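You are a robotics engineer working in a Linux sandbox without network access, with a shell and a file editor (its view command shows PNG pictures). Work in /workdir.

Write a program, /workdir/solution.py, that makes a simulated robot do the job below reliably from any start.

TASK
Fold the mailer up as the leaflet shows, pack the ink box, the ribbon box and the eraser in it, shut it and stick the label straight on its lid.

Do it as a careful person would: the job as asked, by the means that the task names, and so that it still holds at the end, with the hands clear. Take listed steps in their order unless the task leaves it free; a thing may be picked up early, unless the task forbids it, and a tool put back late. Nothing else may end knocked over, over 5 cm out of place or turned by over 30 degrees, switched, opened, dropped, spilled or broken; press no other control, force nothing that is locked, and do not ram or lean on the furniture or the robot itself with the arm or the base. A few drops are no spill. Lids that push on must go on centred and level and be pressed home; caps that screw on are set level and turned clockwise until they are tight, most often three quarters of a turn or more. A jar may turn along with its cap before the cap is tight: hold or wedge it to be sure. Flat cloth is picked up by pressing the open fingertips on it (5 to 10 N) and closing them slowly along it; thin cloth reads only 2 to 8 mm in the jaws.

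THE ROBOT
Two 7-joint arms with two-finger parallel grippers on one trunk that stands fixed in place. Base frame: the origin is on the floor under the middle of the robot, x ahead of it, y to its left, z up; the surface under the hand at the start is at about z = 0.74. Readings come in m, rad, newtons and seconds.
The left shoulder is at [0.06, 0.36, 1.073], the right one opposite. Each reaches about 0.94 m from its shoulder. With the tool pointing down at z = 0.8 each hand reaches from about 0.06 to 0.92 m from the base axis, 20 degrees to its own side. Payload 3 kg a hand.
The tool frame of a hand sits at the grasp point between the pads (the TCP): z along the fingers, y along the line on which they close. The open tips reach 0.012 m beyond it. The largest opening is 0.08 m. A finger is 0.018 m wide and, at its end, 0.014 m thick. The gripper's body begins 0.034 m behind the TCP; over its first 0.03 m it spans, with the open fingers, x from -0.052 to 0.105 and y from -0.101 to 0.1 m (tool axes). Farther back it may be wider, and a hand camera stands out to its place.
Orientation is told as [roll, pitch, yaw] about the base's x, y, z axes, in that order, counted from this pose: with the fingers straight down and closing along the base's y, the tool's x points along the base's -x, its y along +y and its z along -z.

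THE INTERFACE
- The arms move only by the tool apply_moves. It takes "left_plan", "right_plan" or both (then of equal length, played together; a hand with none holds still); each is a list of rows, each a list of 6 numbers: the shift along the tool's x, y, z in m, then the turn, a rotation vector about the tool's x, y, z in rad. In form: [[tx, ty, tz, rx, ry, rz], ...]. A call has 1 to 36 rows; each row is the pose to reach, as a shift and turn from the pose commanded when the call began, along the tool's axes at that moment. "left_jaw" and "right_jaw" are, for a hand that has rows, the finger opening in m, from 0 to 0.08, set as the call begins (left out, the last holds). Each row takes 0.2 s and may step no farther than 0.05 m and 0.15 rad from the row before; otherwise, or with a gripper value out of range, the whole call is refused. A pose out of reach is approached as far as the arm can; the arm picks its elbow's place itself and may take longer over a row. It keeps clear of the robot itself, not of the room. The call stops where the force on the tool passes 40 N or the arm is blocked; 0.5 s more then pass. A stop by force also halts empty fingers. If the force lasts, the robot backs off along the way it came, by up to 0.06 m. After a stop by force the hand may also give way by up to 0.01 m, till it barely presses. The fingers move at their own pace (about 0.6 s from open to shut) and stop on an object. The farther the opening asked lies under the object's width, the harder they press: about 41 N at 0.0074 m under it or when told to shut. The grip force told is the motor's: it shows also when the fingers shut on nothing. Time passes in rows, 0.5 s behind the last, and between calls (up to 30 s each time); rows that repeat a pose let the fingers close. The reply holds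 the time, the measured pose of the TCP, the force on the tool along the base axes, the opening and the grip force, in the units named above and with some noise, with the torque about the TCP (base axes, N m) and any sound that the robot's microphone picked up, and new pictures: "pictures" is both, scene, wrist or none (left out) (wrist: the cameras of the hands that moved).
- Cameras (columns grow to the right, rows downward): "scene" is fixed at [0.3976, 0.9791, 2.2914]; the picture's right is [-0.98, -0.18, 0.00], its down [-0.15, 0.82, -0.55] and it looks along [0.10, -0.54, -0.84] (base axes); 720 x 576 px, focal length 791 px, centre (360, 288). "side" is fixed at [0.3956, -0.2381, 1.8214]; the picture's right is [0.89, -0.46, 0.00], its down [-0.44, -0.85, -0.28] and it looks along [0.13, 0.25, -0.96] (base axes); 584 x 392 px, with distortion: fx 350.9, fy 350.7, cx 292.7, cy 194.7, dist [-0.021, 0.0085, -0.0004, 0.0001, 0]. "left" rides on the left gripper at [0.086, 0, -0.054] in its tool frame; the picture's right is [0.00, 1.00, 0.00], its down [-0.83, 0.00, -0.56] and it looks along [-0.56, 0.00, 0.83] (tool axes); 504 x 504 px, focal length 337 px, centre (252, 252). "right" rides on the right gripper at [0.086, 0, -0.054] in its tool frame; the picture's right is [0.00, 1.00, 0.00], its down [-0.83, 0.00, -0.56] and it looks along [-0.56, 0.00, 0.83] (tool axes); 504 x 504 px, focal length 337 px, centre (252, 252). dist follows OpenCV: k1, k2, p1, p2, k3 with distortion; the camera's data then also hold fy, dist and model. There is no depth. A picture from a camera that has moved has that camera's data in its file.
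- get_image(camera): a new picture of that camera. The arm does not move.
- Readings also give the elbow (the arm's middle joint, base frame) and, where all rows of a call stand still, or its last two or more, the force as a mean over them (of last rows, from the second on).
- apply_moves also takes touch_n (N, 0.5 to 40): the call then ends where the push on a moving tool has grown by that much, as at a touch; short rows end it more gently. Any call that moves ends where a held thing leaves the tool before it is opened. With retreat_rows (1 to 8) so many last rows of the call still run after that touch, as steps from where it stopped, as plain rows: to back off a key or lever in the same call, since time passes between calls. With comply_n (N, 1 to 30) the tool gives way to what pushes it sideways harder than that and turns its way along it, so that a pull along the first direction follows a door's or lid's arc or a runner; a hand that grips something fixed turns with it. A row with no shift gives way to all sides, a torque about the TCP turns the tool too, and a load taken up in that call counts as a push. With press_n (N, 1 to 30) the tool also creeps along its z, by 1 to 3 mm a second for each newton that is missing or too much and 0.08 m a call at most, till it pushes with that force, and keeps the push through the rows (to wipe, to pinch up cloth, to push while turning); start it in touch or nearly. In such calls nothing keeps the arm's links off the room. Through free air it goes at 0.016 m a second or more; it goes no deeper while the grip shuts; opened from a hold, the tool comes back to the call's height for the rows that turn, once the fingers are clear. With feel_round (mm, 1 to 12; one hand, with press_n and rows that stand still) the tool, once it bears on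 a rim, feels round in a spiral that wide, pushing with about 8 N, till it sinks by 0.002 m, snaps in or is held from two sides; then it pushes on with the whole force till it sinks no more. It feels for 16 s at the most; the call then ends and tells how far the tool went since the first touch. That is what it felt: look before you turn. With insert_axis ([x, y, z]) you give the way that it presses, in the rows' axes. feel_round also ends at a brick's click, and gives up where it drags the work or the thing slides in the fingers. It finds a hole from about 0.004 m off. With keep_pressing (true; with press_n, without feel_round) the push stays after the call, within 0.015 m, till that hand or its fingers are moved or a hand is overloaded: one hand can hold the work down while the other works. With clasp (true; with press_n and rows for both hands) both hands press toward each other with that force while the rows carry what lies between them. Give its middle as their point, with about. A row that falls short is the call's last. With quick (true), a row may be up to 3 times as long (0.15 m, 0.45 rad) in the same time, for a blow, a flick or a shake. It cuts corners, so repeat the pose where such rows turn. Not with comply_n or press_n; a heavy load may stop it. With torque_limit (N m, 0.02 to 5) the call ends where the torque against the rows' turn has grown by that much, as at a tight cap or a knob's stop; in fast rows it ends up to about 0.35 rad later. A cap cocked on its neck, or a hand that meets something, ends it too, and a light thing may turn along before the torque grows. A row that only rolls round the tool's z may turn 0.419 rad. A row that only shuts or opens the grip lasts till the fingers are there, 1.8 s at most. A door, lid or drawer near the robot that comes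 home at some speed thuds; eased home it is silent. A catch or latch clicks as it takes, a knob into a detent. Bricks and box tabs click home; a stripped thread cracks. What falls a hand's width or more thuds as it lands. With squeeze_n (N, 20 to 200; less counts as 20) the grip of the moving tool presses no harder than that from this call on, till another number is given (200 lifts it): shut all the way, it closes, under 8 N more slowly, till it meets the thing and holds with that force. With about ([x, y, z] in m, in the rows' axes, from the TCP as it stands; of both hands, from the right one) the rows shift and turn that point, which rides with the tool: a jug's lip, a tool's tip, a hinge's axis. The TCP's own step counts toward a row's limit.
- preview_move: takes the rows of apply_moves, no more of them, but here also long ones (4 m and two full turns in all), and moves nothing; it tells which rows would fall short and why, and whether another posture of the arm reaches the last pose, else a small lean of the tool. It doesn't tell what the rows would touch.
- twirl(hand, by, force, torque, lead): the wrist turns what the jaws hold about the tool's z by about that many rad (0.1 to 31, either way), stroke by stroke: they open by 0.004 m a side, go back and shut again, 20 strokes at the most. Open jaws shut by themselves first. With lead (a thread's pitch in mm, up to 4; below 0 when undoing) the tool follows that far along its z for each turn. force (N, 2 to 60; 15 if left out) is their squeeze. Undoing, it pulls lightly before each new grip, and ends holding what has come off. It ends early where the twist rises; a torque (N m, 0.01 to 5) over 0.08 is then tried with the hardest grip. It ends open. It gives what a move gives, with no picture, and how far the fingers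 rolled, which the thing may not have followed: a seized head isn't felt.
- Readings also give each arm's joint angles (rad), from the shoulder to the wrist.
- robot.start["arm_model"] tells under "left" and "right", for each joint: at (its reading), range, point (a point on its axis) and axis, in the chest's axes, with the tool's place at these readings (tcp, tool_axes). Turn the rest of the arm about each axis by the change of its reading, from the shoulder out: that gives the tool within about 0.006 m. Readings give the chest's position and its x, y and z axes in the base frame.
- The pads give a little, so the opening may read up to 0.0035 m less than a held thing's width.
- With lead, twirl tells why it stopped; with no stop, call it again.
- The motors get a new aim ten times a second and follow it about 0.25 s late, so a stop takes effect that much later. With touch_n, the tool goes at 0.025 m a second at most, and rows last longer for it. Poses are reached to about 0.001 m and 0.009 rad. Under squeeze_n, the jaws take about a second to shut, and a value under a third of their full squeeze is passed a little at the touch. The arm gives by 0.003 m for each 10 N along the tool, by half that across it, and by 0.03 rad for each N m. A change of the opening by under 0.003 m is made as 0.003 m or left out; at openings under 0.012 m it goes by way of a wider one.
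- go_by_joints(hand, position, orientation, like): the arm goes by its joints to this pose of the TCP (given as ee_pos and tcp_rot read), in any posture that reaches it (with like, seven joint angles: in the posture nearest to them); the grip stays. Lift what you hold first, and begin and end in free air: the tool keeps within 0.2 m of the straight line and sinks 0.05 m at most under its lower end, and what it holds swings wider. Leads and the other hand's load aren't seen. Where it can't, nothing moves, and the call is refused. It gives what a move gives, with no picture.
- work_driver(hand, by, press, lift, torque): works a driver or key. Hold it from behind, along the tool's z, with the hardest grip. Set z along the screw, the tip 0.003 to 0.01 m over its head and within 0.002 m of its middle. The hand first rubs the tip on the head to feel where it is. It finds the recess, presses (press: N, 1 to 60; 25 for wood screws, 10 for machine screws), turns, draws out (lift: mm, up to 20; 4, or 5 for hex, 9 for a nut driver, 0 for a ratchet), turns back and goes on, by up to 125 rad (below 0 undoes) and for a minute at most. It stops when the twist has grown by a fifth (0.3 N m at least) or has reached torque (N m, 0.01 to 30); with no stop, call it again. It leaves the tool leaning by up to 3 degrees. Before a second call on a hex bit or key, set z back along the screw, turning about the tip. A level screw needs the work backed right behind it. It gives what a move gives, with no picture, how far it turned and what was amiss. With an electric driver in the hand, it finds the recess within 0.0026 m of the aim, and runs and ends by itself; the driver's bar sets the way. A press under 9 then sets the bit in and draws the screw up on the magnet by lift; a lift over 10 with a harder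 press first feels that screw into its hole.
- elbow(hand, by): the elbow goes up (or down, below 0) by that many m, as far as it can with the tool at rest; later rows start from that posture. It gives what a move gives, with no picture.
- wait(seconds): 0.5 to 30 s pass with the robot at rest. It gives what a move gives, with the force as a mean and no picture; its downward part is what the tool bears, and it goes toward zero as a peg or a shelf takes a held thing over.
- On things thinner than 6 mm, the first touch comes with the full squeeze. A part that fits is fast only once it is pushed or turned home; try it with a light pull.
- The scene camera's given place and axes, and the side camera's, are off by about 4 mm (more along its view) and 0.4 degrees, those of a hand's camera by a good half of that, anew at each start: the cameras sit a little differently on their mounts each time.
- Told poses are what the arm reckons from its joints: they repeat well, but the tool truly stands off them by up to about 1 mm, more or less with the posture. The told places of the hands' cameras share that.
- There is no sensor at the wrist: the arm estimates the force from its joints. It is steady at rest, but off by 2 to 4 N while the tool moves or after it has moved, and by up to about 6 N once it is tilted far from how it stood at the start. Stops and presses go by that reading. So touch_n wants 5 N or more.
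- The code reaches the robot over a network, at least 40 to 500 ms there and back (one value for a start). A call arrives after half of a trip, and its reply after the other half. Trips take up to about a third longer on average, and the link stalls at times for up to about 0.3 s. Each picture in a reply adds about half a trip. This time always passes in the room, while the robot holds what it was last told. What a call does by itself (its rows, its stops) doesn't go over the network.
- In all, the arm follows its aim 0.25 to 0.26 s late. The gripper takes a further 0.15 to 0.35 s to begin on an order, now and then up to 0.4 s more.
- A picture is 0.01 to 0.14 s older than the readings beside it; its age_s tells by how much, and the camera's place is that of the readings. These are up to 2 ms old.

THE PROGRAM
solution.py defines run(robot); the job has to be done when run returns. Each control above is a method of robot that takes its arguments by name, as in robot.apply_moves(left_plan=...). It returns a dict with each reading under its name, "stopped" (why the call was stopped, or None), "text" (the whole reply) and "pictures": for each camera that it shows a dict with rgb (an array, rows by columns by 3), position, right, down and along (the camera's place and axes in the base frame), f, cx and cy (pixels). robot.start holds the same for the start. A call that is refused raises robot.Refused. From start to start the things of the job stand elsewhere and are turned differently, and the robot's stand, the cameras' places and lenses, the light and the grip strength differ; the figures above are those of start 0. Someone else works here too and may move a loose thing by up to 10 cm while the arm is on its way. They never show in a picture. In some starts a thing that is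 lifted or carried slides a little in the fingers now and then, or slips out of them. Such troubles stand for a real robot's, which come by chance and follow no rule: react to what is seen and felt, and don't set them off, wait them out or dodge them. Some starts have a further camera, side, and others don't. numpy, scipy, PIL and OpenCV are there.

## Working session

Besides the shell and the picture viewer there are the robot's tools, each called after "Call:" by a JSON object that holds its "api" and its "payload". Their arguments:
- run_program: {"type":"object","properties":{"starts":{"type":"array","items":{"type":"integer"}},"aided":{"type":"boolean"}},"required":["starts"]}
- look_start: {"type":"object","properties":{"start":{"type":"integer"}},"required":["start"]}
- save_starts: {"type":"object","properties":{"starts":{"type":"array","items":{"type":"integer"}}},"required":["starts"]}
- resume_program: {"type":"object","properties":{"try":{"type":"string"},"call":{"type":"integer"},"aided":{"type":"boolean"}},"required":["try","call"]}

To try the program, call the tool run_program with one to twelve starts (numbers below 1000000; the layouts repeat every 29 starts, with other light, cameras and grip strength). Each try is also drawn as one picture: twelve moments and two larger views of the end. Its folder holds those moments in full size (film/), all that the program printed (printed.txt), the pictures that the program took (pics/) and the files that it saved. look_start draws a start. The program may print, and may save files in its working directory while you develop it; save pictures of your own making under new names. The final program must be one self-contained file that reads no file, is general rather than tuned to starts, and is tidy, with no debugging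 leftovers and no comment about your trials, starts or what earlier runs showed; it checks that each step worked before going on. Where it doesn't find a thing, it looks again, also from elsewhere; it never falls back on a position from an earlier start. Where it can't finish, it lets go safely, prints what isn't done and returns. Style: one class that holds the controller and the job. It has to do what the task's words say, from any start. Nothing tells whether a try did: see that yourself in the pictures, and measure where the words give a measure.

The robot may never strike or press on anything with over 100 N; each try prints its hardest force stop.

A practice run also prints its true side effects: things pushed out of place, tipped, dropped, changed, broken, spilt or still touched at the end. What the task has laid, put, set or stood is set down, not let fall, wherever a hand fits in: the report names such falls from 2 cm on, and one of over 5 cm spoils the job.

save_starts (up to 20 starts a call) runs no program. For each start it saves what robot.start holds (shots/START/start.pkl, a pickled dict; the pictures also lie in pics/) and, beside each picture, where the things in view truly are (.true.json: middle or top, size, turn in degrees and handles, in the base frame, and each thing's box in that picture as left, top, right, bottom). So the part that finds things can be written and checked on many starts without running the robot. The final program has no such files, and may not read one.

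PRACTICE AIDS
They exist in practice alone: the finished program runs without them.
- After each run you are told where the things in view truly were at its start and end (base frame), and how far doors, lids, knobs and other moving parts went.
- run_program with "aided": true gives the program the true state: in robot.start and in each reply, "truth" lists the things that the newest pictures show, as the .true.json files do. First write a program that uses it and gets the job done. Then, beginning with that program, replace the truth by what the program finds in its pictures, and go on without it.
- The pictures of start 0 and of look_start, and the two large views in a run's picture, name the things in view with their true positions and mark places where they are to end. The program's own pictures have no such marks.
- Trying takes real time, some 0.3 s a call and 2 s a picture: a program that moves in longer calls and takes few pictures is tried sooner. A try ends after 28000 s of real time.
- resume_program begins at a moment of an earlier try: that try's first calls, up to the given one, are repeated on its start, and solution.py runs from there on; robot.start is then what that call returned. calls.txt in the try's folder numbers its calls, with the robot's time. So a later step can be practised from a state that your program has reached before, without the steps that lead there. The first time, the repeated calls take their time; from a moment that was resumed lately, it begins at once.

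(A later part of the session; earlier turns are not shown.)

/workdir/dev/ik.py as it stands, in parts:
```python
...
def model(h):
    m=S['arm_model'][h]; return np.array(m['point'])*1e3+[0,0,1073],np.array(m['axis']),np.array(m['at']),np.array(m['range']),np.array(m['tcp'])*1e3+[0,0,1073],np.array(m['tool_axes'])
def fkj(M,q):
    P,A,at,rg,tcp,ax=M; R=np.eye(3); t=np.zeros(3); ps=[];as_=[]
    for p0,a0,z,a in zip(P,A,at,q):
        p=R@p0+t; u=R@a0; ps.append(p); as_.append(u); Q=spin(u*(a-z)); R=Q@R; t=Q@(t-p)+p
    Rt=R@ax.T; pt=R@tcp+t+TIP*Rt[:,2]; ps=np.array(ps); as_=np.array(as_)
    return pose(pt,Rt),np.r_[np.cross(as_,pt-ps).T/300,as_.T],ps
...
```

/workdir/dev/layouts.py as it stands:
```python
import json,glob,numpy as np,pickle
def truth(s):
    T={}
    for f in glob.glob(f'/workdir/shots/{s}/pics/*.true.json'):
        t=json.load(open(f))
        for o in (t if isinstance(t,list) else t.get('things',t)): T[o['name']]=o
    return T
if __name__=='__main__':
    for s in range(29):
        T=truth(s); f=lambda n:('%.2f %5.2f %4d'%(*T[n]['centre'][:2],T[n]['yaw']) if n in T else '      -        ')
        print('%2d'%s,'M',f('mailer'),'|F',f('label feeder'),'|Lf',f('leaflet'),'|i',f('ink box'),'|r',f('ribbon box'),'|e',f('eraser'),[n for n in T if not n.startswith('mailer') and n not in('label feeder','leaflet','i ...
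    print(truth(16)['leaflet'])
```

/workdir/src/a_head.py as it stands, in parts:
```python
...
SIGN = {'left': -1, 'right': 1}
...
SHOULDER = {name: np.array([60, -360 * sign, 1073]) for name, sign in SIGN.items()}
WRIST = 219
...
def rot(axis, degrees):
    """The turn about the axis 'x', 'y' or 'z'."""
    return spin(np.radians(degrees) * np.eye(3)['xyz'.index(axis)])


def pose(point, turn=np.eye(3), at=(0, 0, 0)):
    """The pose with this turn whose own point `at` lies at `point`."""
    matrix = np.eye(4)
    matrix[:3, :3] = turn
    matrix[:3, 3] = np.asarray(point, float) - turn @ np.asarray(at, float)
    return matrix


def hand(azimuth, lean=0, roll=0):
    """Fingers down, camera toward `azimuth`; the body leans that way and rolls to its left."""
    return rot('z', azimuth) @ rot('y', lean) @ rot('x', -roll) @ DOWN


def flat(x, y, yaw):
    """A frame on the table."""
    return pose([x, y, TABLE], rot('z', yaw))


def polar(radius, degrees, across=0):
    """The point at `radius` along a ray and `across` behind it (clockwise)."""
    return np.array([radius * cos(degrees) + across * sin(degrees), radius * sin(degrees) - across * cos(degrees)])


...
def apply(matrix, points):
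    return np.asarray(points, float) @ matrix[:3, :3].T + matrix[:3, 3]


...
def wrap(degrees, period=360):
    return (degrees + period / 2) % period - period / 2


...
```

```bash
cd /workdir; cat dev/ik.py; cat dev/stub.py | head -62; ls runs/116_start34/film | head -20; ls runs/116_start34/state_*
```

```text
import sys,pickle,numpy as np
sys.path.insert(0,'/workdir/dev')
exec(open('/workdir/src/a_head.py').read().split('class MailerJob')[0])
from layouts import truth
S=pickle.load(open('/workdir/shots/16/start.pkl','rb'))
def model(h):
    m=S['arm_model'][h]; return np.array(m['point'])*1e3+[0,0,1073],np.array(m['axis']),np.array(m['at']),np.array(m['range']),np.array(m['tcp'])*1e3+[0,0,1073],np.array(m['tool_axes'])
def fkj(M,q):
    P,A,at,rg,tcp,ax=M; R=np.eye(3); t=np.zeros(3); ps=[];as_=[]
    for p0,a0,z,a in zip(P,A,at,q):
        p=R@p0+t; u=R@a0; ps.append(p); as_.append(u); Q=spin(u*(a-z)); R=Q@R; t=Q@(t-p)+p
    Rt=R@ax.T; pt=R@tcp+t+TIP*Rt[:,2]; ps=np.array(ps); as_=np.array(as_)
    return pose(pt,Rt),np.r_[np.cross(as_,pt-ps).T/300,as_.T],ps
def ik(M,T,q,iters=60,pref=None,gain=0.3):
    rg=M[3]; q=np.array(q,float)
    for i in range(iters):
        F,J,ps=fkj(M,q); e=np.r_[(T-F)[:3,3]/300,Rotation.from_matrix(T[:3,:3]@F[:3,:3].T).as_rotvec()]
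        Ji=J.T@np.linalg.inv(J@J.T+1e-4*np.eye(6))
        g=np.exp(-(q-rg[:,0])/0.25)-np.exp(-(rg[:,1]-q)/0.25); g[2]-=0.05*q[2]
        if pref is not None: g=pref-q
        d=Ji@e+(gain*(np.eye(7)-Ji@J)@g if i<iters-6 else 0); d*=min(1,0.4/abs(d).max()); q=np.clip(q+d,rg[:,0],rg[:,1])
    return q,np.linalg.norm(e),min((q-rg[:,0]).min(),(rg[:,1]-q).min()),ps
def lab(s):
    T=truth(s); t=T.get('label feeder'); l=T.get('label')
    if t is None: return None
    R=rot('z',t['yaw']); return pose(np.array(l['centre'])*1e3 if l else [*(np.array(t['centre'])*1e3+R@[0,-30,0])[:2],799],R)
if __name__=='__main__':
    M=model('right'); print(M[3].round(2).tolist()); print(fkj(M,M[2])[0].round(2))
    for s in range(29):
        L=lab(s)
        if L is None: print(s,'?'); continue
        o='%2d (%d,%d) %4d'%(s,L[0,3],L[1,3],heading(L))
        for az,slant in((0,45),(180,45),(0,30),(180,30)):
            T=L@pose([0,-50,0],rot('x',slant)@hand(az))
            o+=' ||'
            for q5 in(-2.3,2.3):
                best=(-1,None)
                for q7 in(-2.5,-.8,1):
                    for q3 in(-.6,.6):
                        q,e,m,ps=ik(M,T,[-q3,.2,q3,2,q5,.4,q7],40)
                        if e<.003 and m>best[0] and q[4]*q5>0: best=(m,q)
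                o+=' %.2f[%4.1f %4.1f %4.1f]'%(best[0],best[1][2],best[1][4],best[1][6]) if best[1] is not None else ' '*20
        print(o)


# ======================= dev stub
import os, pickle, time, sys, traceback
SH={'mailer front wall':'front','mailer back wall':'back','mailer lid':'lid','mailer tuck flap':'tuck'}
for s_ in HANDS:
    for a_,b_ in(('front ear','front ear'),('back ear','back ear'),('outer wall','outer'),('wall top','ridge'),('inner wall','inner'),('lid wing','wing')): SH[f'mailer {s_} {a_}']=f'{s_} {b_}'
def ab(n): return n if ' ' not in n else n[0].upper()+''.join(w[0] for w in n.split()[1:])
class Spy:
    def __init__(s,r):
        s.r=r; s.start=r.start; s.Refused=r.Refused; s.n=0; s.T={}; s.now={}; s.job=None; s.f=open('log.txt','w'); s.up(r.start)
    def up(s,r):
        if 'truth' in r:
            s.now={t['name']:t for t in r['truth']}; s.moved=''
            for n in('mailer','label feeder',*ITEMS):
                if n in s.now and n in s.T:
                    d=1e3*(np.array(s.now[n]['centre'])-s.T[n]['centre'])
                    if np.linalg.norm(d)>(3 if n=='label feeder' else 14): s.moved+=f" MOVED {n} {d.round()} {wrap(s.now[n]['yaw']-s.T[n]['yaw']):.0f}"
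            s.T.update(s.now)
    def line(s,r,names=HANDS):
        j=s.job; o=''
        if 'left_ee_pos' not in r: return o
        B=np.eye(4) if j.base is None else np.linalg.inv(j.base)
        for h in names:
            R=Rotation.from_euler('xyz',r[h+'_tcp_rot']).as_matrix()@hand(180); p=apply(B,1e3*np.array(r[h+'_ee_pos'])+R[:,2]*TIP); F=B[:3,:3]@r.get(h+'_mean force',r[h+'_wrist_force'])
            o+=f" {h[0].upper()}({p[0]:.1f},{p[1]:.1f},{p[2]:.1f}) F({F[0]:.0f},{F[1]:.0f},{F[2]:.0f}) o{r[h+'_opening']*1e3:.1f}{'g%.0f'%r[h+'_grasp_force'] if s.both else ''} q{r[h+'_joint angles'][2]:.1f},{r[h+'_joint angles'][4]:.1f},{r[h+'_joint angles'][5]:.1f}"
        m=s.now.get('mailer')
        if m and j.base is not None:
            p=apply(B,1e3*np.array(m['centre'])); o+=f" M({p[0]:.0f},{p[1]:.0f},{p[2]:.0f} y{wrap(m['yaw']-heading(j.base)):.0f} t{m['tilt']})"
        t=s.now.get('label')
        if t and s.lab and j.label is not None:
            F=np.linalg.inv(j.label) if np.linalg.norm(1e3*np.array(t['centre'])-j.label[:3,3])<100 else B; p=apply(F,1e3*np.array(t['centre'])); o+=f" LAB({p[0]:.0f},{p[1]:.0f},{p[2]:.0f} y{wrap(t['yaw']+heading(F)):.0f} t{t['tilt']})"
        o+=' '+' '.join(f"{ab(SH[n])}={t['now']:.0f}" for n,t in sorted(s.now.items(),key=lambda x:SH.get(x[0],'')) if n in SH and abs(t['now'])>.7)
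        o+=getattr(s,'moved','')
        if r.get('stopped'): o+=' STOP '+r['stopped'][:110]
        for l in r['text'].split('\n'):
            if any(w in l for w in('heard','short','leant','out of reach')): o+=' | '+l[:160]
        return o
    check=told=lab=both=False
    def margin(s,a):
        hs=[h for h in HANDS if h+'_plan' in a]; j=s.job
        if len(hs)!=1: return ''
        h=hs[0]; rows=np.array(a[h+'_plan']); A=j.aim[h]; d=apply(j.aim[PARTNER[h]],(0,0,-100))-apply(A,rows[-1,:3]*1000+(0,0,-100)); d[2]=0
        if np.linalg.norm(d)>420 or abs(rows[:,:3]).max()<.008: return ''
        d=A[:3,:3].T@d/np.linalg.norm(d); o=''
        for m in(24,12):
            t=s.r.preview_move(**{h+'_plan':(rows+[*d*m/1000,0,0,0]).tolist()})['text']; s.n+=1
            if 'short by' not in t: break
            o=f' MARGIN<{m} '+re.search(r'row \d+: [^;]*',t).group(0)[:50]+f'/{len(rows)}'
        return o
    def __getattr__(s,k):
        fn=getattr(s.r,k)
        def call(**a):
            mg=s.margin(a) if k=='apply_moves' and s.check else ''
            r=fn(**a); s.n+=1; s.up(r); names=[h for h in HANDS if h+'_plan' in a or a.get('hand')==h]
            if k=='go_by_joints' and not s.told: s.told=True; s.f.write(r['text'][:300].replace('\n',' / ')+' ... '+r['text'][-200:].replace('\n',' / ')+'\n')
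            fr=[f.name for f in traceback.extract_stack() if f.filename==__file__ or f.filename.endswith('solution.py')]
            fr=[f for f in fr if f not in('run','call','move','go','wrapped','<module>','ensure','<lambda>','work')]
            if s.both: names=HANDS
            s.f.write(f"[{s.n}] {r.get('clock',0):.0f}s {'.'.join(fr[-2:])}{s.line(r,names)}{mg}\n"); s.f.flush(); return r
        return call
def dev(robot,stages,resume=None,check=False):
00_0s.png
01_35s.png
02_58s.png
03_91s.png
04_130s.png
05_161s.png
06_226s.png
07_286s.png
08_397s.png
09_549s.png
10_613s.png
11_706s.png
runs/116_start34/state_10.pkl
runs/116_start34/state_142.pkl
runs/116_start34/state_183.pkl
runs/116_start34/state_206.pkl
runs/116_start34/state_230.pkl
runs/116_start34/state_252.pkl
runs/116_start34/state_286.pkl
runs/116_start34/state_312.pkl
runs/116_start34/state_334.pkl
runs/116_start34/state_338.pkl
runs/116_start34/state_342.pkl
runs/116_start34/state_345.pkl
runs/116_start34/state_348.pkl
runs/116_start34/state_351.pkl
runs/116_start34/state_41.pkl
runs/116_start34/state_64.pkl
runs/116_start34/state_86.pkl
```

```bash
cd /workdir/dev; cat > arms.py <<'E'
from ik import *
ML,MR=model('left'),model('right')
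def solve(name,T,q3):
    M=ML if name=='left' else MR; sign=SIGN[name]
    x,y=(apply(T,(0,0,-WRIST))-SHOULDER[name])[:2]; b=sign*np.arctan2(y,x)
    side=np.cross(T[:3,1],[0,0,-1]); tw=wrap(-sign*np.degrees(np.arctan2(side[1],side[0]))-125)+125
    q=np.array([b-q3,0.2,q3,2.4,0,0.5,np.radians(tw-180)+b])
    for k in range(4):
        rg=M[3].copy(); rg[2]=q3-1e-3,q3+1e-3
        for i in range(60):
            F,J,ps=fkj(M,q); e=np.r_[(T-F)[:3,3]/300,Rotation.from_matrix(T[:3,:3]@F[:3,:3].T).as_rotvec()]
            J=J.copy(); J[:,2]=0; d=J.T@np.linalg.solve(J@J.T+1e-4*np.eye(6),e); q=np.clip(q+d*min(1,.3/abs(d).max()),rg[:,0],rg[:,1])
    return q,np.linalg.norm(e),np.r_[ps,[apply(T,(0,0,-112))],[apply(T,(0,0,-50))]]
def dist(A,B):
    a=np.linspace(A[:-1],A[1:],12); b=np.linspace(B[:-1],B[1:],12)
    d=np.linalg.norm(a[:,:,None,None]-b[None,None],axis=-1); i=np.unravel_index(d.argmin(),d.shape); return d.min(),i[1],i[3]
def astride(x,z,roll,at=(0,0,0),lean=-12): return pose([x,-15,z],rot('y',roll)@hand(-90,lean),at)
def pinched(angle,top=14,lean=-12):
    roll=np.interp(angle,[10,70],[0,top]); return astride(*polar(63.8,angle)+polar(20.5,90+roll)+(93.3,1.5),-roll,lean=lean)
def mir(P): return np.diag([-1,1,1,1])@P@np.diag([1,-1,1,1])
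if __name__=='__main__':
    np.set_printoptions(suppress=True,linewidth=200)
    for place in((376,150),(412,170),(477,175),(470,40)):
        B=flat(*place,-90)
        for ll in(8,16):
          for q3l in(0.2,0.6):
            qL,eL,L=solve('left',B@pose([-66,-51.5,24],hand(180,ll)),q3l)
            o=f'{place} lean{ll} q3l{q3l} {qL.round(1)} e{eL:.2f}'
            for P,q3 in((pinched(62),.5),(pinched(76),.5),(pinched(76),.9),(astride(95,50,35,(0,-40,0)),.8)):
                qR,eR,R=solve('right',B@P,q3); d=dist(L,R); o+=' | %.0f L%d R%d'%d
            print(o)
        print(L.round()[3:].tolist()); print(R.round()[3:].tolist())
E
python3 arms.py
```

```text
(376, 150) lean8 q3l0.2 [ 0.5  0.2  0.2  2.8  1.5  0.1 -2.4] e0.00 | 179 L5 R7 | 163 L5 R7 | 163 L5 R7 | 174 L7 R7
(376, 150) lean8 q3l0.6 [ 0.1  0.3  0.6  2.8  1.4 -0.  -2.3] e0.00 | 183 L5 R7 | 167 L5 R7 | 167 L5 R7 | 174 L7 R7
(376, 150) lean16 q3l0.2 [ 0.4  0.2  0.2  2.8  1.7  0.2 -2.7] e0.00 | 186 L5 R7 | 169 L5 R7 | 169 L5 R7 | 181 L7 R7
(376, 150) lean16 q3l0.6 [-0.   0.3  0.6  2.8  1.7  0.1 -2.7] e0.00 | 184 L5 R7 | 167 L5 R7 | 167 L5 R7 | 181 L7 R7
[[205.0, 315.0, 1362.0], [289.0, 199.0, 997.0], [289.0, 199.0, 997.0], [325.0, 247.0, 872.0], [324.0, 247.0, 872.0], [324.0, 230.0, 812.0]]
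[[263.0, -274.0, 1314.0], [324.0, -25.0, 1017.0], [324.0, -25.0, 1017.0], [384.0, 25.0, 903.0], [384.0, 25.0, 903.0], [371.0, 60.0, 853.0]]
(412, 170) lean8 q3l0.2 [ 0.4  0.2  0.2  2.8  1.2  0.1 -2.2] e0.00 | 185 L5 R7 | 169 L5 R7 | 169 L5 R7 | 174 L7 R7
(412, 170) lean8 q3l0.6 [-0.2  0.3  0.6  2.9  0.3 -0.1 -1.5] e0.00 | 192 L7 R7 | 176 L7 R7 | 176 L7 R7 | 174 L7 R7
(412, 170) lean16 q3l0.2 [ 0.3  0.2  0.2  2.8  1.5  0.2 -2.6] e0.00 | 190 L5 R7 | 174 L5 R7 | 174 L5 R7 | 181 L7 R7
(412, 170) lean16 q3l0.6 [-0.1  0.3  0.6  2.8  1.4  0.1 -2.5] e0.00 | 192 L5 R7 | 175 L5 R7 | 175 L5 R7 | 181 L7 R7
[[214.0, 334.0, 1360.0], [311.0, 226.0, 995.0], [311.0, 226.0, 995.0], [361.0, 267.0, 872.0], [360.0, 267.0, 872.0], [360.0, 250.0, 812.0]]
[[287.0, -280.0, 1293.0], [357.0, -21.0, 1006.0], [357.0, -21.0, 1006.0], [420.0, 45.0, 903.0], [420.0, 45.0, 903.0], [407.0, 80.0, 853.0]]
(477, 175) lean8 q3l0.2 [ 0.2  0.3  0.2  2.7  0.7  0.1 -1.9] e0.00 | 192 L7 R7 | 176 L7 R7 | 176 L7 R7 | 174 L7 R7
(477, 175) lean8 q3l0.6 [-0.5  0.4  0.6  2.7 -0.7  0.1 -0.8] e0.00 | 192 L7 R7 | 176 L7 R7 | 176 L7 R7 | 174 L7 R7
(477, 175) lean16 q3l0.2 [ 0.2  0.3  0.2  2.7  1.1  0.2 -2.3] e0.00 | 200 L5 R7 | 184 L5 R7 | 184 L5 R7 | 181 L7 R7
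(477, 175) lean16 q3l0.6 [-0.3  0.3  0.6  2.7  0.8  0.1 -2.1] e0.00 | 201 L7 R7 | 187 L7 R7 | 187 L7 R7 | 181 L7 R7
[[236.0, 364.0, 1348.0], [350.0, 258.0, 987.0], [350.0, 258.0, 987.0], [426.0, 272.0, 872.0], [426.0, 272.0, 872.0], [426.0, 255.0, 812.0]]
[[320.0, -302.0, 1262.0], [423.0, -34.0, 993.0], [423.0, -34.0, 993.0], [485.0, 50.0, 903.0], [485.0, 50.0, 903.0], [472.0, 85.0, 853.0]]
(470, 40) lean8 q3l0.2 [ 0.4  0.4  0.2  2.6  0.4  0.1 -1.3] e0.00 | 192 L7 R7 | 176 L7 R7 | 176 L7 R7 | 174 L7 R7
(470, 40) lean8 q3l0.6 [-0.2  0.5  0.6  2.6 -0.8  0.2 -0.4] e0.00 | 192 L7 R7 | 176 L7 R7 | 176 L7 R7 | 174 L7 R7
(470, 40) lean16 q3l0.2 [ 0.5  0.4  0.2  2.5  1.1  0.2 -2. ] e0.00 | 201 L7 R7 | 187 L7 R7 | 187 L7 R7 | 181 L7 R7
(470, 40) lean16 q3l0.6 [-0.1  0.5  0.6  2.6 -0.  -0.  -1.1] e0.00 | 201 L7 R7 | 187 L7 R7 | 187 L7 R7 | 181 L7 R7
[[267.0, 340.0, 1325.0], [339.0, 203.0, 964.0], [339.0, 203.0, 964.0], [419.0, 137.0, 872.0], [418.0, 137.0, 872.0], [418.0, 120.0, 812.0]]
[[278.0, -348.0, 1316.0], [417.0, -137.0, 1016.0], [417.0, -137.0, 1016.0], [478.0, -85.0, 903.0], [478.0, -85.0, 903.0], [465.0, -50.0, 853.0]]
```

```bash
cd /workdir/dev; cat > /tmp/n.py <<'E'
from arms import *
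np.set_printoptions(suppress=True,linewidth=200)
print(ML[3].round(2).tolist())
for place in((376,150),(412,170),(446,136),(365,80)):
    B=flat(*place,-90)
    for ll in(8,0,-5):
        T=B@pose([-66,-51.5,24],hand(180,ll))
        for q3 in(0.2,0.6,1.0,1.3,1.6):
            q,e,L=solve('left',T,q3)
            w=apply(np.linalg.inv(B),L[5]); el=apply(np.linalg.inv(B),L[3])
            print(place,ll,q.round(2),'e%.3f'%e,'wrist',w.round(),'elbow',el.round())
E
PYTHONPATH=. python3 /tmp/n.py
```

```text
Traceback (most recent call last):
  File "/tmp/n.py", line 1, in <module>
    from arms import *
  File "/workdir/dev/arms.py", line 1, in <module>
    from ik import *
  File "/workdir/dev/ik.py", line 3, in <module>
    exec(open('/workdir/src/a_head.py').read().split('class MailerJob')[0])
    ~~~~^^^^^^^^^^^^^^^^^^^^^^^^^^^^^^^^^^^^^^^^^^^^^^^^^^^^^^^^^^^^^^^^^^^
  File "<string>", line 9, in <module>
ModuleNotFoundError: No module named 'cv2'
```

```bash
cd /workdir/dev; ls /tmp/*.py | head -20; cp /tmp/n.py n1.py; python3 n1.py
```

```text
/tmp/e.py
/tmp/e1.py
/tmp/e2.py
/tmp/e3.py
/tmp/n.py
[[-2.86, 2.86], [-1.73, 1.73], [-2.86, 2.86], [0.1, 3.04], [-2.86, 2.86], [-0.58, 3.12], [-3.65, 2.08]]
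(376, 150) 8 [ 0.5   0.22  0.2   2.83  1.48  0.06 -2.35] e0.000 wrist [ -35. -114.  249.] elbow [-124. -194.  624.]
(376, 150) 8 [ 0.08  0.26  0.6   2.85  1.36 -0.03 -2.27] e0.000 wrist [ -40. -119.  249.] elbow [-152. -174.  621.]
(376, 150) 8 [-0.36  0.5   1.    2.71  1.78 -0.3  -2.81] e0.000 wrist [-14. -80. 252.] elbow [-212. -114.  590.]
(376, 150) 8 [-0.72  0.2   1.3   3.01  0.68 -0.07 -1.68] e0.133 wrist [-103. -145.  266.] elbow [-214. -201.  639.]
(376, 150) 8 [-1.    0.15  1.6   3.02  0.64 -0.01 -1.62] e0.176 wrist [-102. -142.  277.] elbow [-213. -221.  646.]
(376, 150) 0 [ 0.05  0.22  0.2   2.9  -0.97  0.05 -0.36] e0.000 wrist [-148.  -83.  243.] elbow [-187. -170.  624.]
(376, 150) 0 [-0.41  0.28  0.6   2.85 -1.25  0.17 -0.16] e0.000 wrist [-153.  -65.  243.] elbow [-229. -157.  617.]
(376, 150) 0 [-0.87  0.47  1.    2.83 -1.46  0.4  -0.05] e0.000 wrist [-154.  -56.  243.] elbow [-307. -145.  594.]
(376, 150) 0 [-0.91 -0.02  1.3   3.04 -0.25  0.05 -0.93] e0.153 wrist [-148. -115.  277.] elbow [-190. -235.  649.]
(376, 150) 0 [-1.1   0.02  1.6   3.04 -0.04  0.02 -1.04] e0.162 wrist [ -96. -146.  276.] elbow [-166. -246.  649.]
(376, 150) -5 [ 0.12  0.2   0.2   2.88 -0.93  0.15 -0.33] e0.000 wrist [-130.  -80.  249.] elbow [-177. -178.  627.]
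(376, 150) -5 [-0.33  0.25  0.6   2.85 -1.15  0.25 -0.18] e0.000 wrist [-133.  -67.  250.] elbow [-213. -164.  622.]
(376, 150) -5 [-0.79  0.43  1.    2.82 -1.37  0.45 -0.05] e0.000 wrist [-134.  -56.  250.] elbow [-282. -146.  602.]
(376, 150) -5 [-1.32  1.41  1.3   2.82 -1.8   1.41 -0.05] e0.039 wrist [-134.  -51.  256.] elbow [-460. -144.  454.]
(376, 150) -5 [-1.07 -0.09  1.6   3.04 -0.06  0.07 -0.98] e0.145 wrist [-125. -127.  276.] elbow [-156. -250.  648.]
(412, 170) 8 [ 0.36  0.23  0.2   2.81  1.2   0.08 -2.22] e0.000 wrist [ -44. -121.  248.] elbow [-122. -215.  622.]
(412, 170) 8 [-0.24  0.26  0.6   2.93  0.31 -0.05 -1.54] e0.000 wrist [ -99. -139.  240.] elbow [-180. -197.  621.]
(412, 170) 8 [-0.45  0.3   1.    2.93  0.94 -0.08 -1.99] e0.154 wrist [ -73. -168.  249.] elbow [-197. -198.  621.]
(412, 170) 8 [-0.87  0.17  1.3   3.02  0.51 -0.   -1.66] e0.138 wrist [-112. -166.  267.] elbow [-207. -243.  640.]
(412, 170) 8 [-1.12  0.12  1.6   3.02  0.6   0.04 -1.69] e0.161 wrist [-104. -166.  277.] elbow [-201. -259.  646.]
(412, 170) 0 [ 0.    0.23  0.2   2.86 -0.73  0.07 -0.64] e0.000 wrist [-136. -104.  243.] elbow [-173. -201.  622.]
(412, 170) 0 [-0.48  0.31  0.6   2.8  -1.13  0.19 -0.35] e0.000 wrist [-149.  -82.  243.] elbow [-223. -188.  614.]
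(412, 170) 0 [-0.95  0.52  1.    2.77 -1.41  0.44 -0.19] e0.000 wrist [-152.  -68.  243.] elbow [-308. -182.  585.]
(412, 170) 0 [-1.5   1.64  1.3   2.78 -1.87  1.54 -0.24] e0.056 wrist [-153.  -66.  252.] elbow [-487. -226.  384.]
(412, 170) 0 [-1.2   0.03  1.6   3.04 -0.01  0.03 -1.16] e0.168 wrist [ -91. -171.  276.] elbow [-154. -278.  649.]
(412, 170) -5 [ 0.04  0.22  0.2   2.83 -0.85  0.17 -0.49] e0.000 wrist [-124.  -93.  249.] elbow [-168. -204.  623.]
(412, 170) -5 [-0.41  0.29  0.6   2.79 -1.1   0.28 -0.31] e0.000 wrist [-130.  -79.  249.] elbow [-209. -192.  617.]
(412, 170) -5 [-0.87  0.48  1.    2.76 -1.35  0.5  -0.17] e0.000 wrist [-133.  -67.  250.] elbow [-286. -180.  593.]
(412, 170) -5 [-1.34  1.34  1.3   2.75 -1.75  1.35 -0.15] e0.014 wrist [-133.  -67.  252.] elbow [-488. -219.  323.]
(412, 170) -5 [-1.17 -0.1   1.6   3.04 -0.06  0.08 -1.09] e0.165 wrist [-126. -154.  277.] elbow [-142. -280.  648.]
(446, 136) 8 [ 0.34  0.28  0.2   2.74  0.86  0.09 -1.9 ] e0.000 wrist [ -69. -135.  245.] elbow [-153. -237.  615.]
(446, 136) 8 [-0.46  0.4   0.6   2.73 -0.93  0.1  -0.55] e0.000 wrist [-171.  -97.  230.] elbow [-264. -199.  598.]
(446, 136) 8 [-0.95  0.69  1.    2.66 -1.41  0.43 -0.24] e0.000 wrist [-181.  -73.  229.] elbow [-375. -193.  549.]
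(446, 136) 8 [-1.35  1.43  1.3   2.66 -1.74  1.17 -0.21] e0.087 wrist [-178.  -72.  244.] elbow [-519. -266.  262.]
(446, 136) 8 [-1.01  0.14  1.6   2.95  0.71  0.06 -1.7 ] e0.265 wrist [-106. -194.  285.] elbow [-233. -288.  644.]
(446, 136) 0 [ 0.13  0.28  0.2   2.76 -0.46  0.12 -0.79] e0.000 wrist [-128. -114.  243.] elbow [-186. -226.  615.]
(446, 136) 0 [-0.37  0.36  0.6   2.7  -0.97  0.24 -0.42] e0.000 wrist [-146.  -87.  243.] elbow [-245. -205.  604.]
(446, 136) 0 [-0.84  0.61  1.    2.65 -1.33  0.52 -0.2 ] e0.000 wrist [-152.  -69.  243.] elbow [-338. -189.  567.]
(446, 136) 0 [-1.3   1.57  1.3   2.65 -1.81  1.45 -0.2 ] e0.000 wrist [-152.  -69.  243.] elbow [-507. -224.  310.]
(446, 136) 0 [-1.05  0.09  1.6   3.01  0.2   0.05 -1.24] e0.300 wrist [ -90. -210.  282.] elbow [-190. -309.  649.]
(446, 136) -5 [ 0.14  0.28  0.2   2.72 -0.65  0.23 -0.59] e0.000 wrist [-120. -101.  248.] elbow [-184. -226.  615.]
(446, 136) -5 [-0.32  0.35  0.6   2.68 -0.98  0.34 -0.37] e0.000 wrist [-129.  -83.  249.] elbow [-234. -208.  607.]
(446, 136) -5 [-0.77  0.58  1.    2.63 -1.29  0.59 -0.18] e0.000 wrist [-133.  -67.  250.] elbow [-320. -187.  574.]
(446, 136) -5 [-1.16  1.32  1.3   2.62 -1.69  1.3  -0.12] e0.000 wrist [-134.  -62.  250.] elbow [-478. -189.  392.]
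(446, 136) -5 [-1.1  -0.09  1.6   2.97  0.03  0.12 -1.1 ] e0.230 wrist [-135. -174.  285.] elbow [-176. -316.  648.]
(365, 80) 8 [ 0.7   0.26  0.2   2.77  1.38  0.04 -2.06] e0.000 wrist [ -56. -129.  247.] elbow [-166. -194.  618.]
(365, 80) 8 [ 0.13  0.28  0.6   2.91  0.5  -0.11 -1.36] e0.000 wrist [-115. -138.  238.] elbow [-214. -160.  618.]
(365, 80) 8 [-0.15  0.57  1.    2.63  1.77 -0.38 -2.63] e0.000 wrist [-21. -95. 252.] elbow [-243.  -89.  575.]
(365, 80) 8 [-0.49  0.19  1.3   3.01  0.65 -0.05 -1.43] e0.162 wrist [-138. -162.  266.] elbow [-257. -194.  639.]
(365, 80) 8 [-0.78  0.13  1.6   3.02  0.6  -0.   -1.36] e0.177 wrist [-137. -158.  277.] elbow [-259. -215.  646.]
(365, 80) 0 [ 0.33  0.24  0.2   2.85 -0.68  0.07 -0.37] e0.000 wrist [-148.  -84.  243.] elbow [-215. -166.  621.]
(365, 80) 0 [-0.16  0.31  0.6   2.79 -1.11  0.2  -0.06] e0.000 wrist [-154.  -57.  243.] elbow [-261. -137.  612.]
(365, 80) 0 [-0.63  0.53  1.    2.75 -1.39  0.45  0.11] e0.000 wrist [-153.  -42.  243.] elbow [-340. -104.  583.]
(365, 80) 0 [-1.06  1.28  1.3   2.74 -1.72  1.19  0.13] e0.057 wrist [-152.  -43.  252.] elbow [-536. -103.  310.]
(365, 80) 0 [-0.88  0.03  1.6   3.04 -0.    0.04 -0.86] e0.178 wrist [-130. -163.  276.] elbow [-223. -245.  649.]
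(365, 80) -5 [ 0.38  0.23  0.2   2.82 -0.67  0.19 -0.33] e0.000 wrist [-130.  -80.  249.] elbow [-209. -172.  623.]
(365, 80) -5 [-0.09  0.29  0.6   2.78 -0.98  0.29 -0.11] e0.000 wrist [-134.  -61.  250.] elbow [-248. -146.  616.]
(365, 80) -5 [-0.55  0.49  1.    2.74 -1.28  0.51  0.08] e0.000 wrist [-134.  -45.  250.] elbow [-320. -108.  590.]
(365, 80) -5 [-1.04  1.44  1.3   2.73 -1.75  1.43  0.12] e0.000 wrist [-134.  -41.  250.] elbow [-511.  -75.  353.]
(365, 80) -5 [-0.86 -0.08  1.6   3.03  0.    0.1  -0.83] e0.179 wrist [-155. -135.  278.] elbow [-217. -249.  648.]
```

```bash
cd /workdir; for s in 29 35; do echo == $s; grep "lift_outer\|push_outer" runs/116_start$s/log.txt | head -13 | sed -E 's/dev\.//; s/ [LR][bf]e=-?[0-9]+//g; s/hand out of reach, approached as far as the arm can/OOR/; s/the commanded pose is now the measured one//' | cut -c1-150; done; grep "lift_outer\|push_outer" runs/113_start55/log.txt | head -8 | sed -E 's/dev\.//; s/ [LR][bf]e=-?[0-9]+//g' | cut -c1-250;  grep "lift_outer\|push_outer" runs/115_start34/log.txt | head -8 | sed -E 's/dev\.//; s/ [LR][bf]e=-?[0-9]+//g' | cut -c1-250; grep -h "leant" runs/11[1-6]*/log.txt | wc -l;  grep -l "leant" runs/11[1-6]*/log.txt
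```

```text
== 29
[239] 506s fold_side.lift_outer R(160.0,-15.0,22.2) F(0,1,1) o39.7 q0.1,0.1,0.5 M(-1,2,2 y-0 t0) front=90 Ri=81 Ro=1 Rr=1
[240] 508s fold_side.lift_outer R(156.3,-15.4,22.5) F(-2,0,-0) o2.7 q0.1,0.1,0.5 M(-0,2,2 y-0 t0) front=90 Ri=86 Ro=1 Rr=2
[241] 512s fold_side.lift_outer R(104.4,-15.4,83.9) F(2,1,-0) o2.7 q0.1,-0.1,0.9 M(-0,3,2 y-0 t1) front=90 Lo=1 Ri=30 Ro=74 Rr=-2
[242] 514s fold_side.lift_outer R(104.1,-15.2,80.5) F(0,0,1) o19.6 q0.1,-0.1,0.9 M(-0,3,2 y-0 t0) front=90 Lo=1 Ri=75 Ro=49 Rr=1
[243] 515s fold_side.lift_outer R(114.9,-15.2,84.4) F(-0,1,0) o80.0 q0.1,0.1,0.7 M(-0,3,2 y-0 t0) front=90 Lo=1 Ri=77 Ro=35 Rr=1
[244] 518s fold_side.push_outer R(117.5,-15.4,46.3) F(-0,2,0) o80.0 q0.5,1.0,0.5 M(-0,3,2 y-0 t0) front=90 Lo=1 Ri=77 Ro=34 Rr=1
[245] 522s fold_side.push_outer R(62.8,-15.3,73.3) F(1,3,0) o80.0 q0.5,1.0,0.5 M(-1,3,2 y-0 t0) front=90 Lo=1 Ri=78 Ro=89 Rr=2
[246] 524s fold_side.push_outer R(66.9,-14.5,71.4) F(1,1,-0) o70.1 q0.5,1.0,0.5 M(-1,3,2 y-0 t0) front=90 Lo=1 Ri=78 Ro=89 Rr=1
[247] 525s fold_side.push_outer R(69.8,-15.0,69.5) F(0,1,-0) o63.3 q0.5,1.0,0.5 M(-1,3,2 y1 t0) front=90 Lo=1 Ri=78 Ro=89 Rr=1
[248] 527s fold_side.push_outer R(73.0,-15.2,67.4) F(1,1,1) o56.2 q0.5,1.0,0.5 M(-1,3,2 y1 t0) front=90 Lo=1 Ri=78 Ro=88 Rr=1
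[249] 528s fold_side.push_outer R(75.1,-14.8,65.6) F(1,1,0) o50.5 q0.5,1.0,0.5 M(-1,3,2 y1 t0) front=90 Lo=1 Ri=78 Ro=88 Rr=1
[250] 532s fold_side.push_outer R(73.3,-14.7,31.0) F(1,2,1) o45.4 q0.4,0.8,0.3 M(-1,3,2 y1 t0) front=90 Lo=1 Ri=122 Ro=88 Rr=5
[300] 646s fold_side.lift_outer L(-160.6,-15.3,21.7) F(-1,-0,1) o39.9 q0.3,-0.2,0.5 M(-2,2,2 y-0 t0) front=90 Li=80 Lr=7 Ri=90 Ro=90 Rr=90
== 35
[283] 567s fold_side.lift_outer R(159.5,-15.8,21.2) F(1,-0,1) o40.5 q0.1,0.1,0.7 M(-2,2,2 y1 t0) front=90 Ri=80 Ro=1 Rr=4
[284] 569s fold_side.lift_outer R(156.0,-15.6,21.6) F(-1,-1,1) o2.7 q0.2,0.1,0.7 M(-2,2,2 y-0 t0) front=90 Ri=84 Ro=1 Rr=4
[285] 574s fold_side.lift_outer R(103.9,-14.9,82.6) F(4,-1,-2) o2.7 q0.5,-0.3,1.1 M(-1,2,2 y1 t1) front=90 Lo=1 Ri=28 Ro=74 Rr=1
[286] 575s fold_side.lift_outer R(102.7,-14.6,80.6) F(3,-1,-0) o20.1 q0.5,-0.4,1.1 M(-1,2,2 y-0 t0) front=90 Lo=1 Ri=74 Ro=48 Rr=4
[287] 577s fold_side.lift_outer R(114.9,-14.9,84.0) F(0,-1,-1) o79.9 q0.6,-0.3,0.8 M(-1,2,2 y-0 t0) front=90 Lo=1 Ri=76 Ro=34 Rr=4
[288] 579s fold_side.push_outer R(117.0,-14.9,45.4) F(0,-0,2) o79.9 q0.9,-0.0,0.3 M(-1,2,2 y-0 t0) front=90 Lo=1 Ri=76 Ro=33 Rr=4
[289] 583s fold_side.push_outer R(62.2,-14.5,73.0) F(2,-2,2) o79.9 q0.9,-0.0,0.3 M(-2,2,2 y-0 t0) front=90 Lo=1 Ri=76 Ro=89 Rr=4
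[290] 585s fold_side.push_outer R(66.5,-14.3,70.8) F(1,-1,2) o70.4 q0.9,-0.0,0.3 M(-2,2,2 y1 t0) front=90 Lo=1 Ri=76 Ro=89 Rr=4
[291] 587s fold_side.push_outer R(69.5,-15.0,68.9) F(3,0,2) o63.6 q0.9,-0.0,0.3 M(-2,2,2 y1 t0) front=90 Lo=1 Ri=76 Ro=88 Rr=4
[292] 588s fold_side.push_outer R(72.5,-14.8,66.1) F(1,-0,3) o56.4 q0.9,-0.0,0.3 M(-2,2,2 y1 t0) front=90 Lo=1 Ri=76 Ro=88 Rr=4
[293] 590s fold_side.push_outer R(74.8,-14.6,64.8) F(0,-2,3) o49.6 q0.9,-0.0,0.3 M(-2,2,2 y1 t0) front=90 Lo=1 Ri=76 Ro=89 Rr=4
[294] 592s fold_side.push_outer R(73.0,-14.5,30.1) F(-0,-2,3) o45.9 q0.6,-0.1,0.2 M(-2,2,1 y1 t0) front=90 Lo=1 Ri=120 Ro=86 Rr=8
[342] 697s fold_side.lift_outer L(-160.0,-14.9,21.9) F(1,2,3) o40.5 q0.1,-0.0,0.5 M(-0,3,2 y-0 t0) front=90 Li=81 Lo=1 Lr=4 Ri=91 Ro=90 Rr=88
[253] 528s fold_side.lift_outer R(161.1,-15.0,21.6) F(-1,-2,-1) o40.3 q0.2,0.1,0.6 M(-2,3,2 y2 t0) front=90 Ri=81 Ro=1 Rr=1
[254] 530s fold_side.lift_outer R(155.9,-15.6,21.7) F(-2,-2,-2) o2.6 q0.2,0.1,0.6 M(-2,3,2 y2 t0) front=90 Ri=86 Rr=2
[255] 535s fold_side.lift_outer R(113.3,-15.7,79.6) F(1,-3,-2) o2.6 q0.8,-0.6,1.1 M(-1,3,2 y1 t0) front=90 Lo=1 Ri=39 Ro=66 Rr=-1 | right hand out of reach, approached as far as the arm can: row 18 (row 18: the arm would meet the other arm; short by 
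[279] 585s fold_side.push_outer R(120.4,-14.1,47.0) F(7,-1,3) o79.9 q0.9,0.3,0.2 M(-1,1,1 y0 t0) front=90 Lr=1 Ri=84 Ro=20
[280] 589s fold_side.push_outer R(63.2,-12.7,86.6) F(4,-5,35) o76.6 q0.8,0.4,0.2 M(-7,2,1 y1 t0) front=90 Lr=1 Ri=81 Ro=86 Rr=-12
[281] 591s fold_side.push_outer R(66.8,-15.7,71.0) F(-1,-2,-0) o70.0 q0.9,0.4,0.2 M(-4,1,2 y1 t0) front=90 Lr=1 Ri=81 Ro=87
[282] 592s fold_side.push_outer R(69.4,-14.7,69.2) F(-0,-2,-0) o63.0 q0.9,0.4,0.2 M(-4,1,2 y1 t0) front=90 Lr=1 Ri=81 Ro=87
[283] 594s fold_side.push_outer R(72.3,-15.7,67.3) F(0,-2,1) o56.4 q0.9,0.4,0.2 M(-4,1,2 y1 t0) front=90 Lr=1 Ri=81 Ro=87
[321] 655s fold_side.lift_outer R(160.2,-15.5,21.2) F(-2,0,-1) o40.0 q0.4,-0.2,0.7 M(-2,1,2 y1 t0) front=90 Ri=81 Ro=1 Rr=3
[322] 656s fold_side.lift_outer R(155.8,-15.7,21.7) F(-5,0,-1) o2.6 q0.4,-0.2,0.7 M(-1,0,2 y1 t0) front=90 Ri=85 Ro=1 Rr=4
[323] 662s fold_side.lift_outer R(104.1,-15.4,82.3) F(-0,2,-1) o2.6 q1.3,-1.2,1.5 M(0,1,2 y-0 t0) front=89 Lo=1 Ri=29 Ro=75
[324] 664s fold_side.lift_outer R(103.1,-15.2,79.8) F(-1,2,0) o19.6 q1.4,-1.3,1.6 M(-1,0,2 y-0 t0) front=89 Lo=1 Ri=77 Ro=48 Rr=3
[325] 666s fold_side.lift_outer R(115.2,-15.5,83.2) F(-3,1,-3) o79.9 q1.4,-1.3,1.5 M(-1,0,2 y1 t0) front=90 Lo=1 Ri=75 Ro=32 Rr=3
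[326] 668s fold_side.push_outer R(117.4,-15.8,45.2) F(-3,3,-3) o79.9 q1.2,-1.0,0.8 M(-1,-1,2 y1 t0) front=90 Lo=1 Ri=80 Ro=27 Rr=4
[327] 672s fold_side.push_outer R(62.6,-15.5,72.4) F(-1,3,-2) o79.9 q1.2,-1.0,0.8 M(-2,-0,2 y1 t0) front=90 Lo=1 Ri=75 Ro=89 Rr=4
[328] 674s fold_side.push_outer R(67.2,-15.4,70.1) F(-1,3,-2) o69.9 q1.2,-1.0,0.8 M(-2,-0,2 y1 t0) front=90 Lo=1 Ri=75 Ro=88 Rr=3
5
runs/116_start34/log.txt
```

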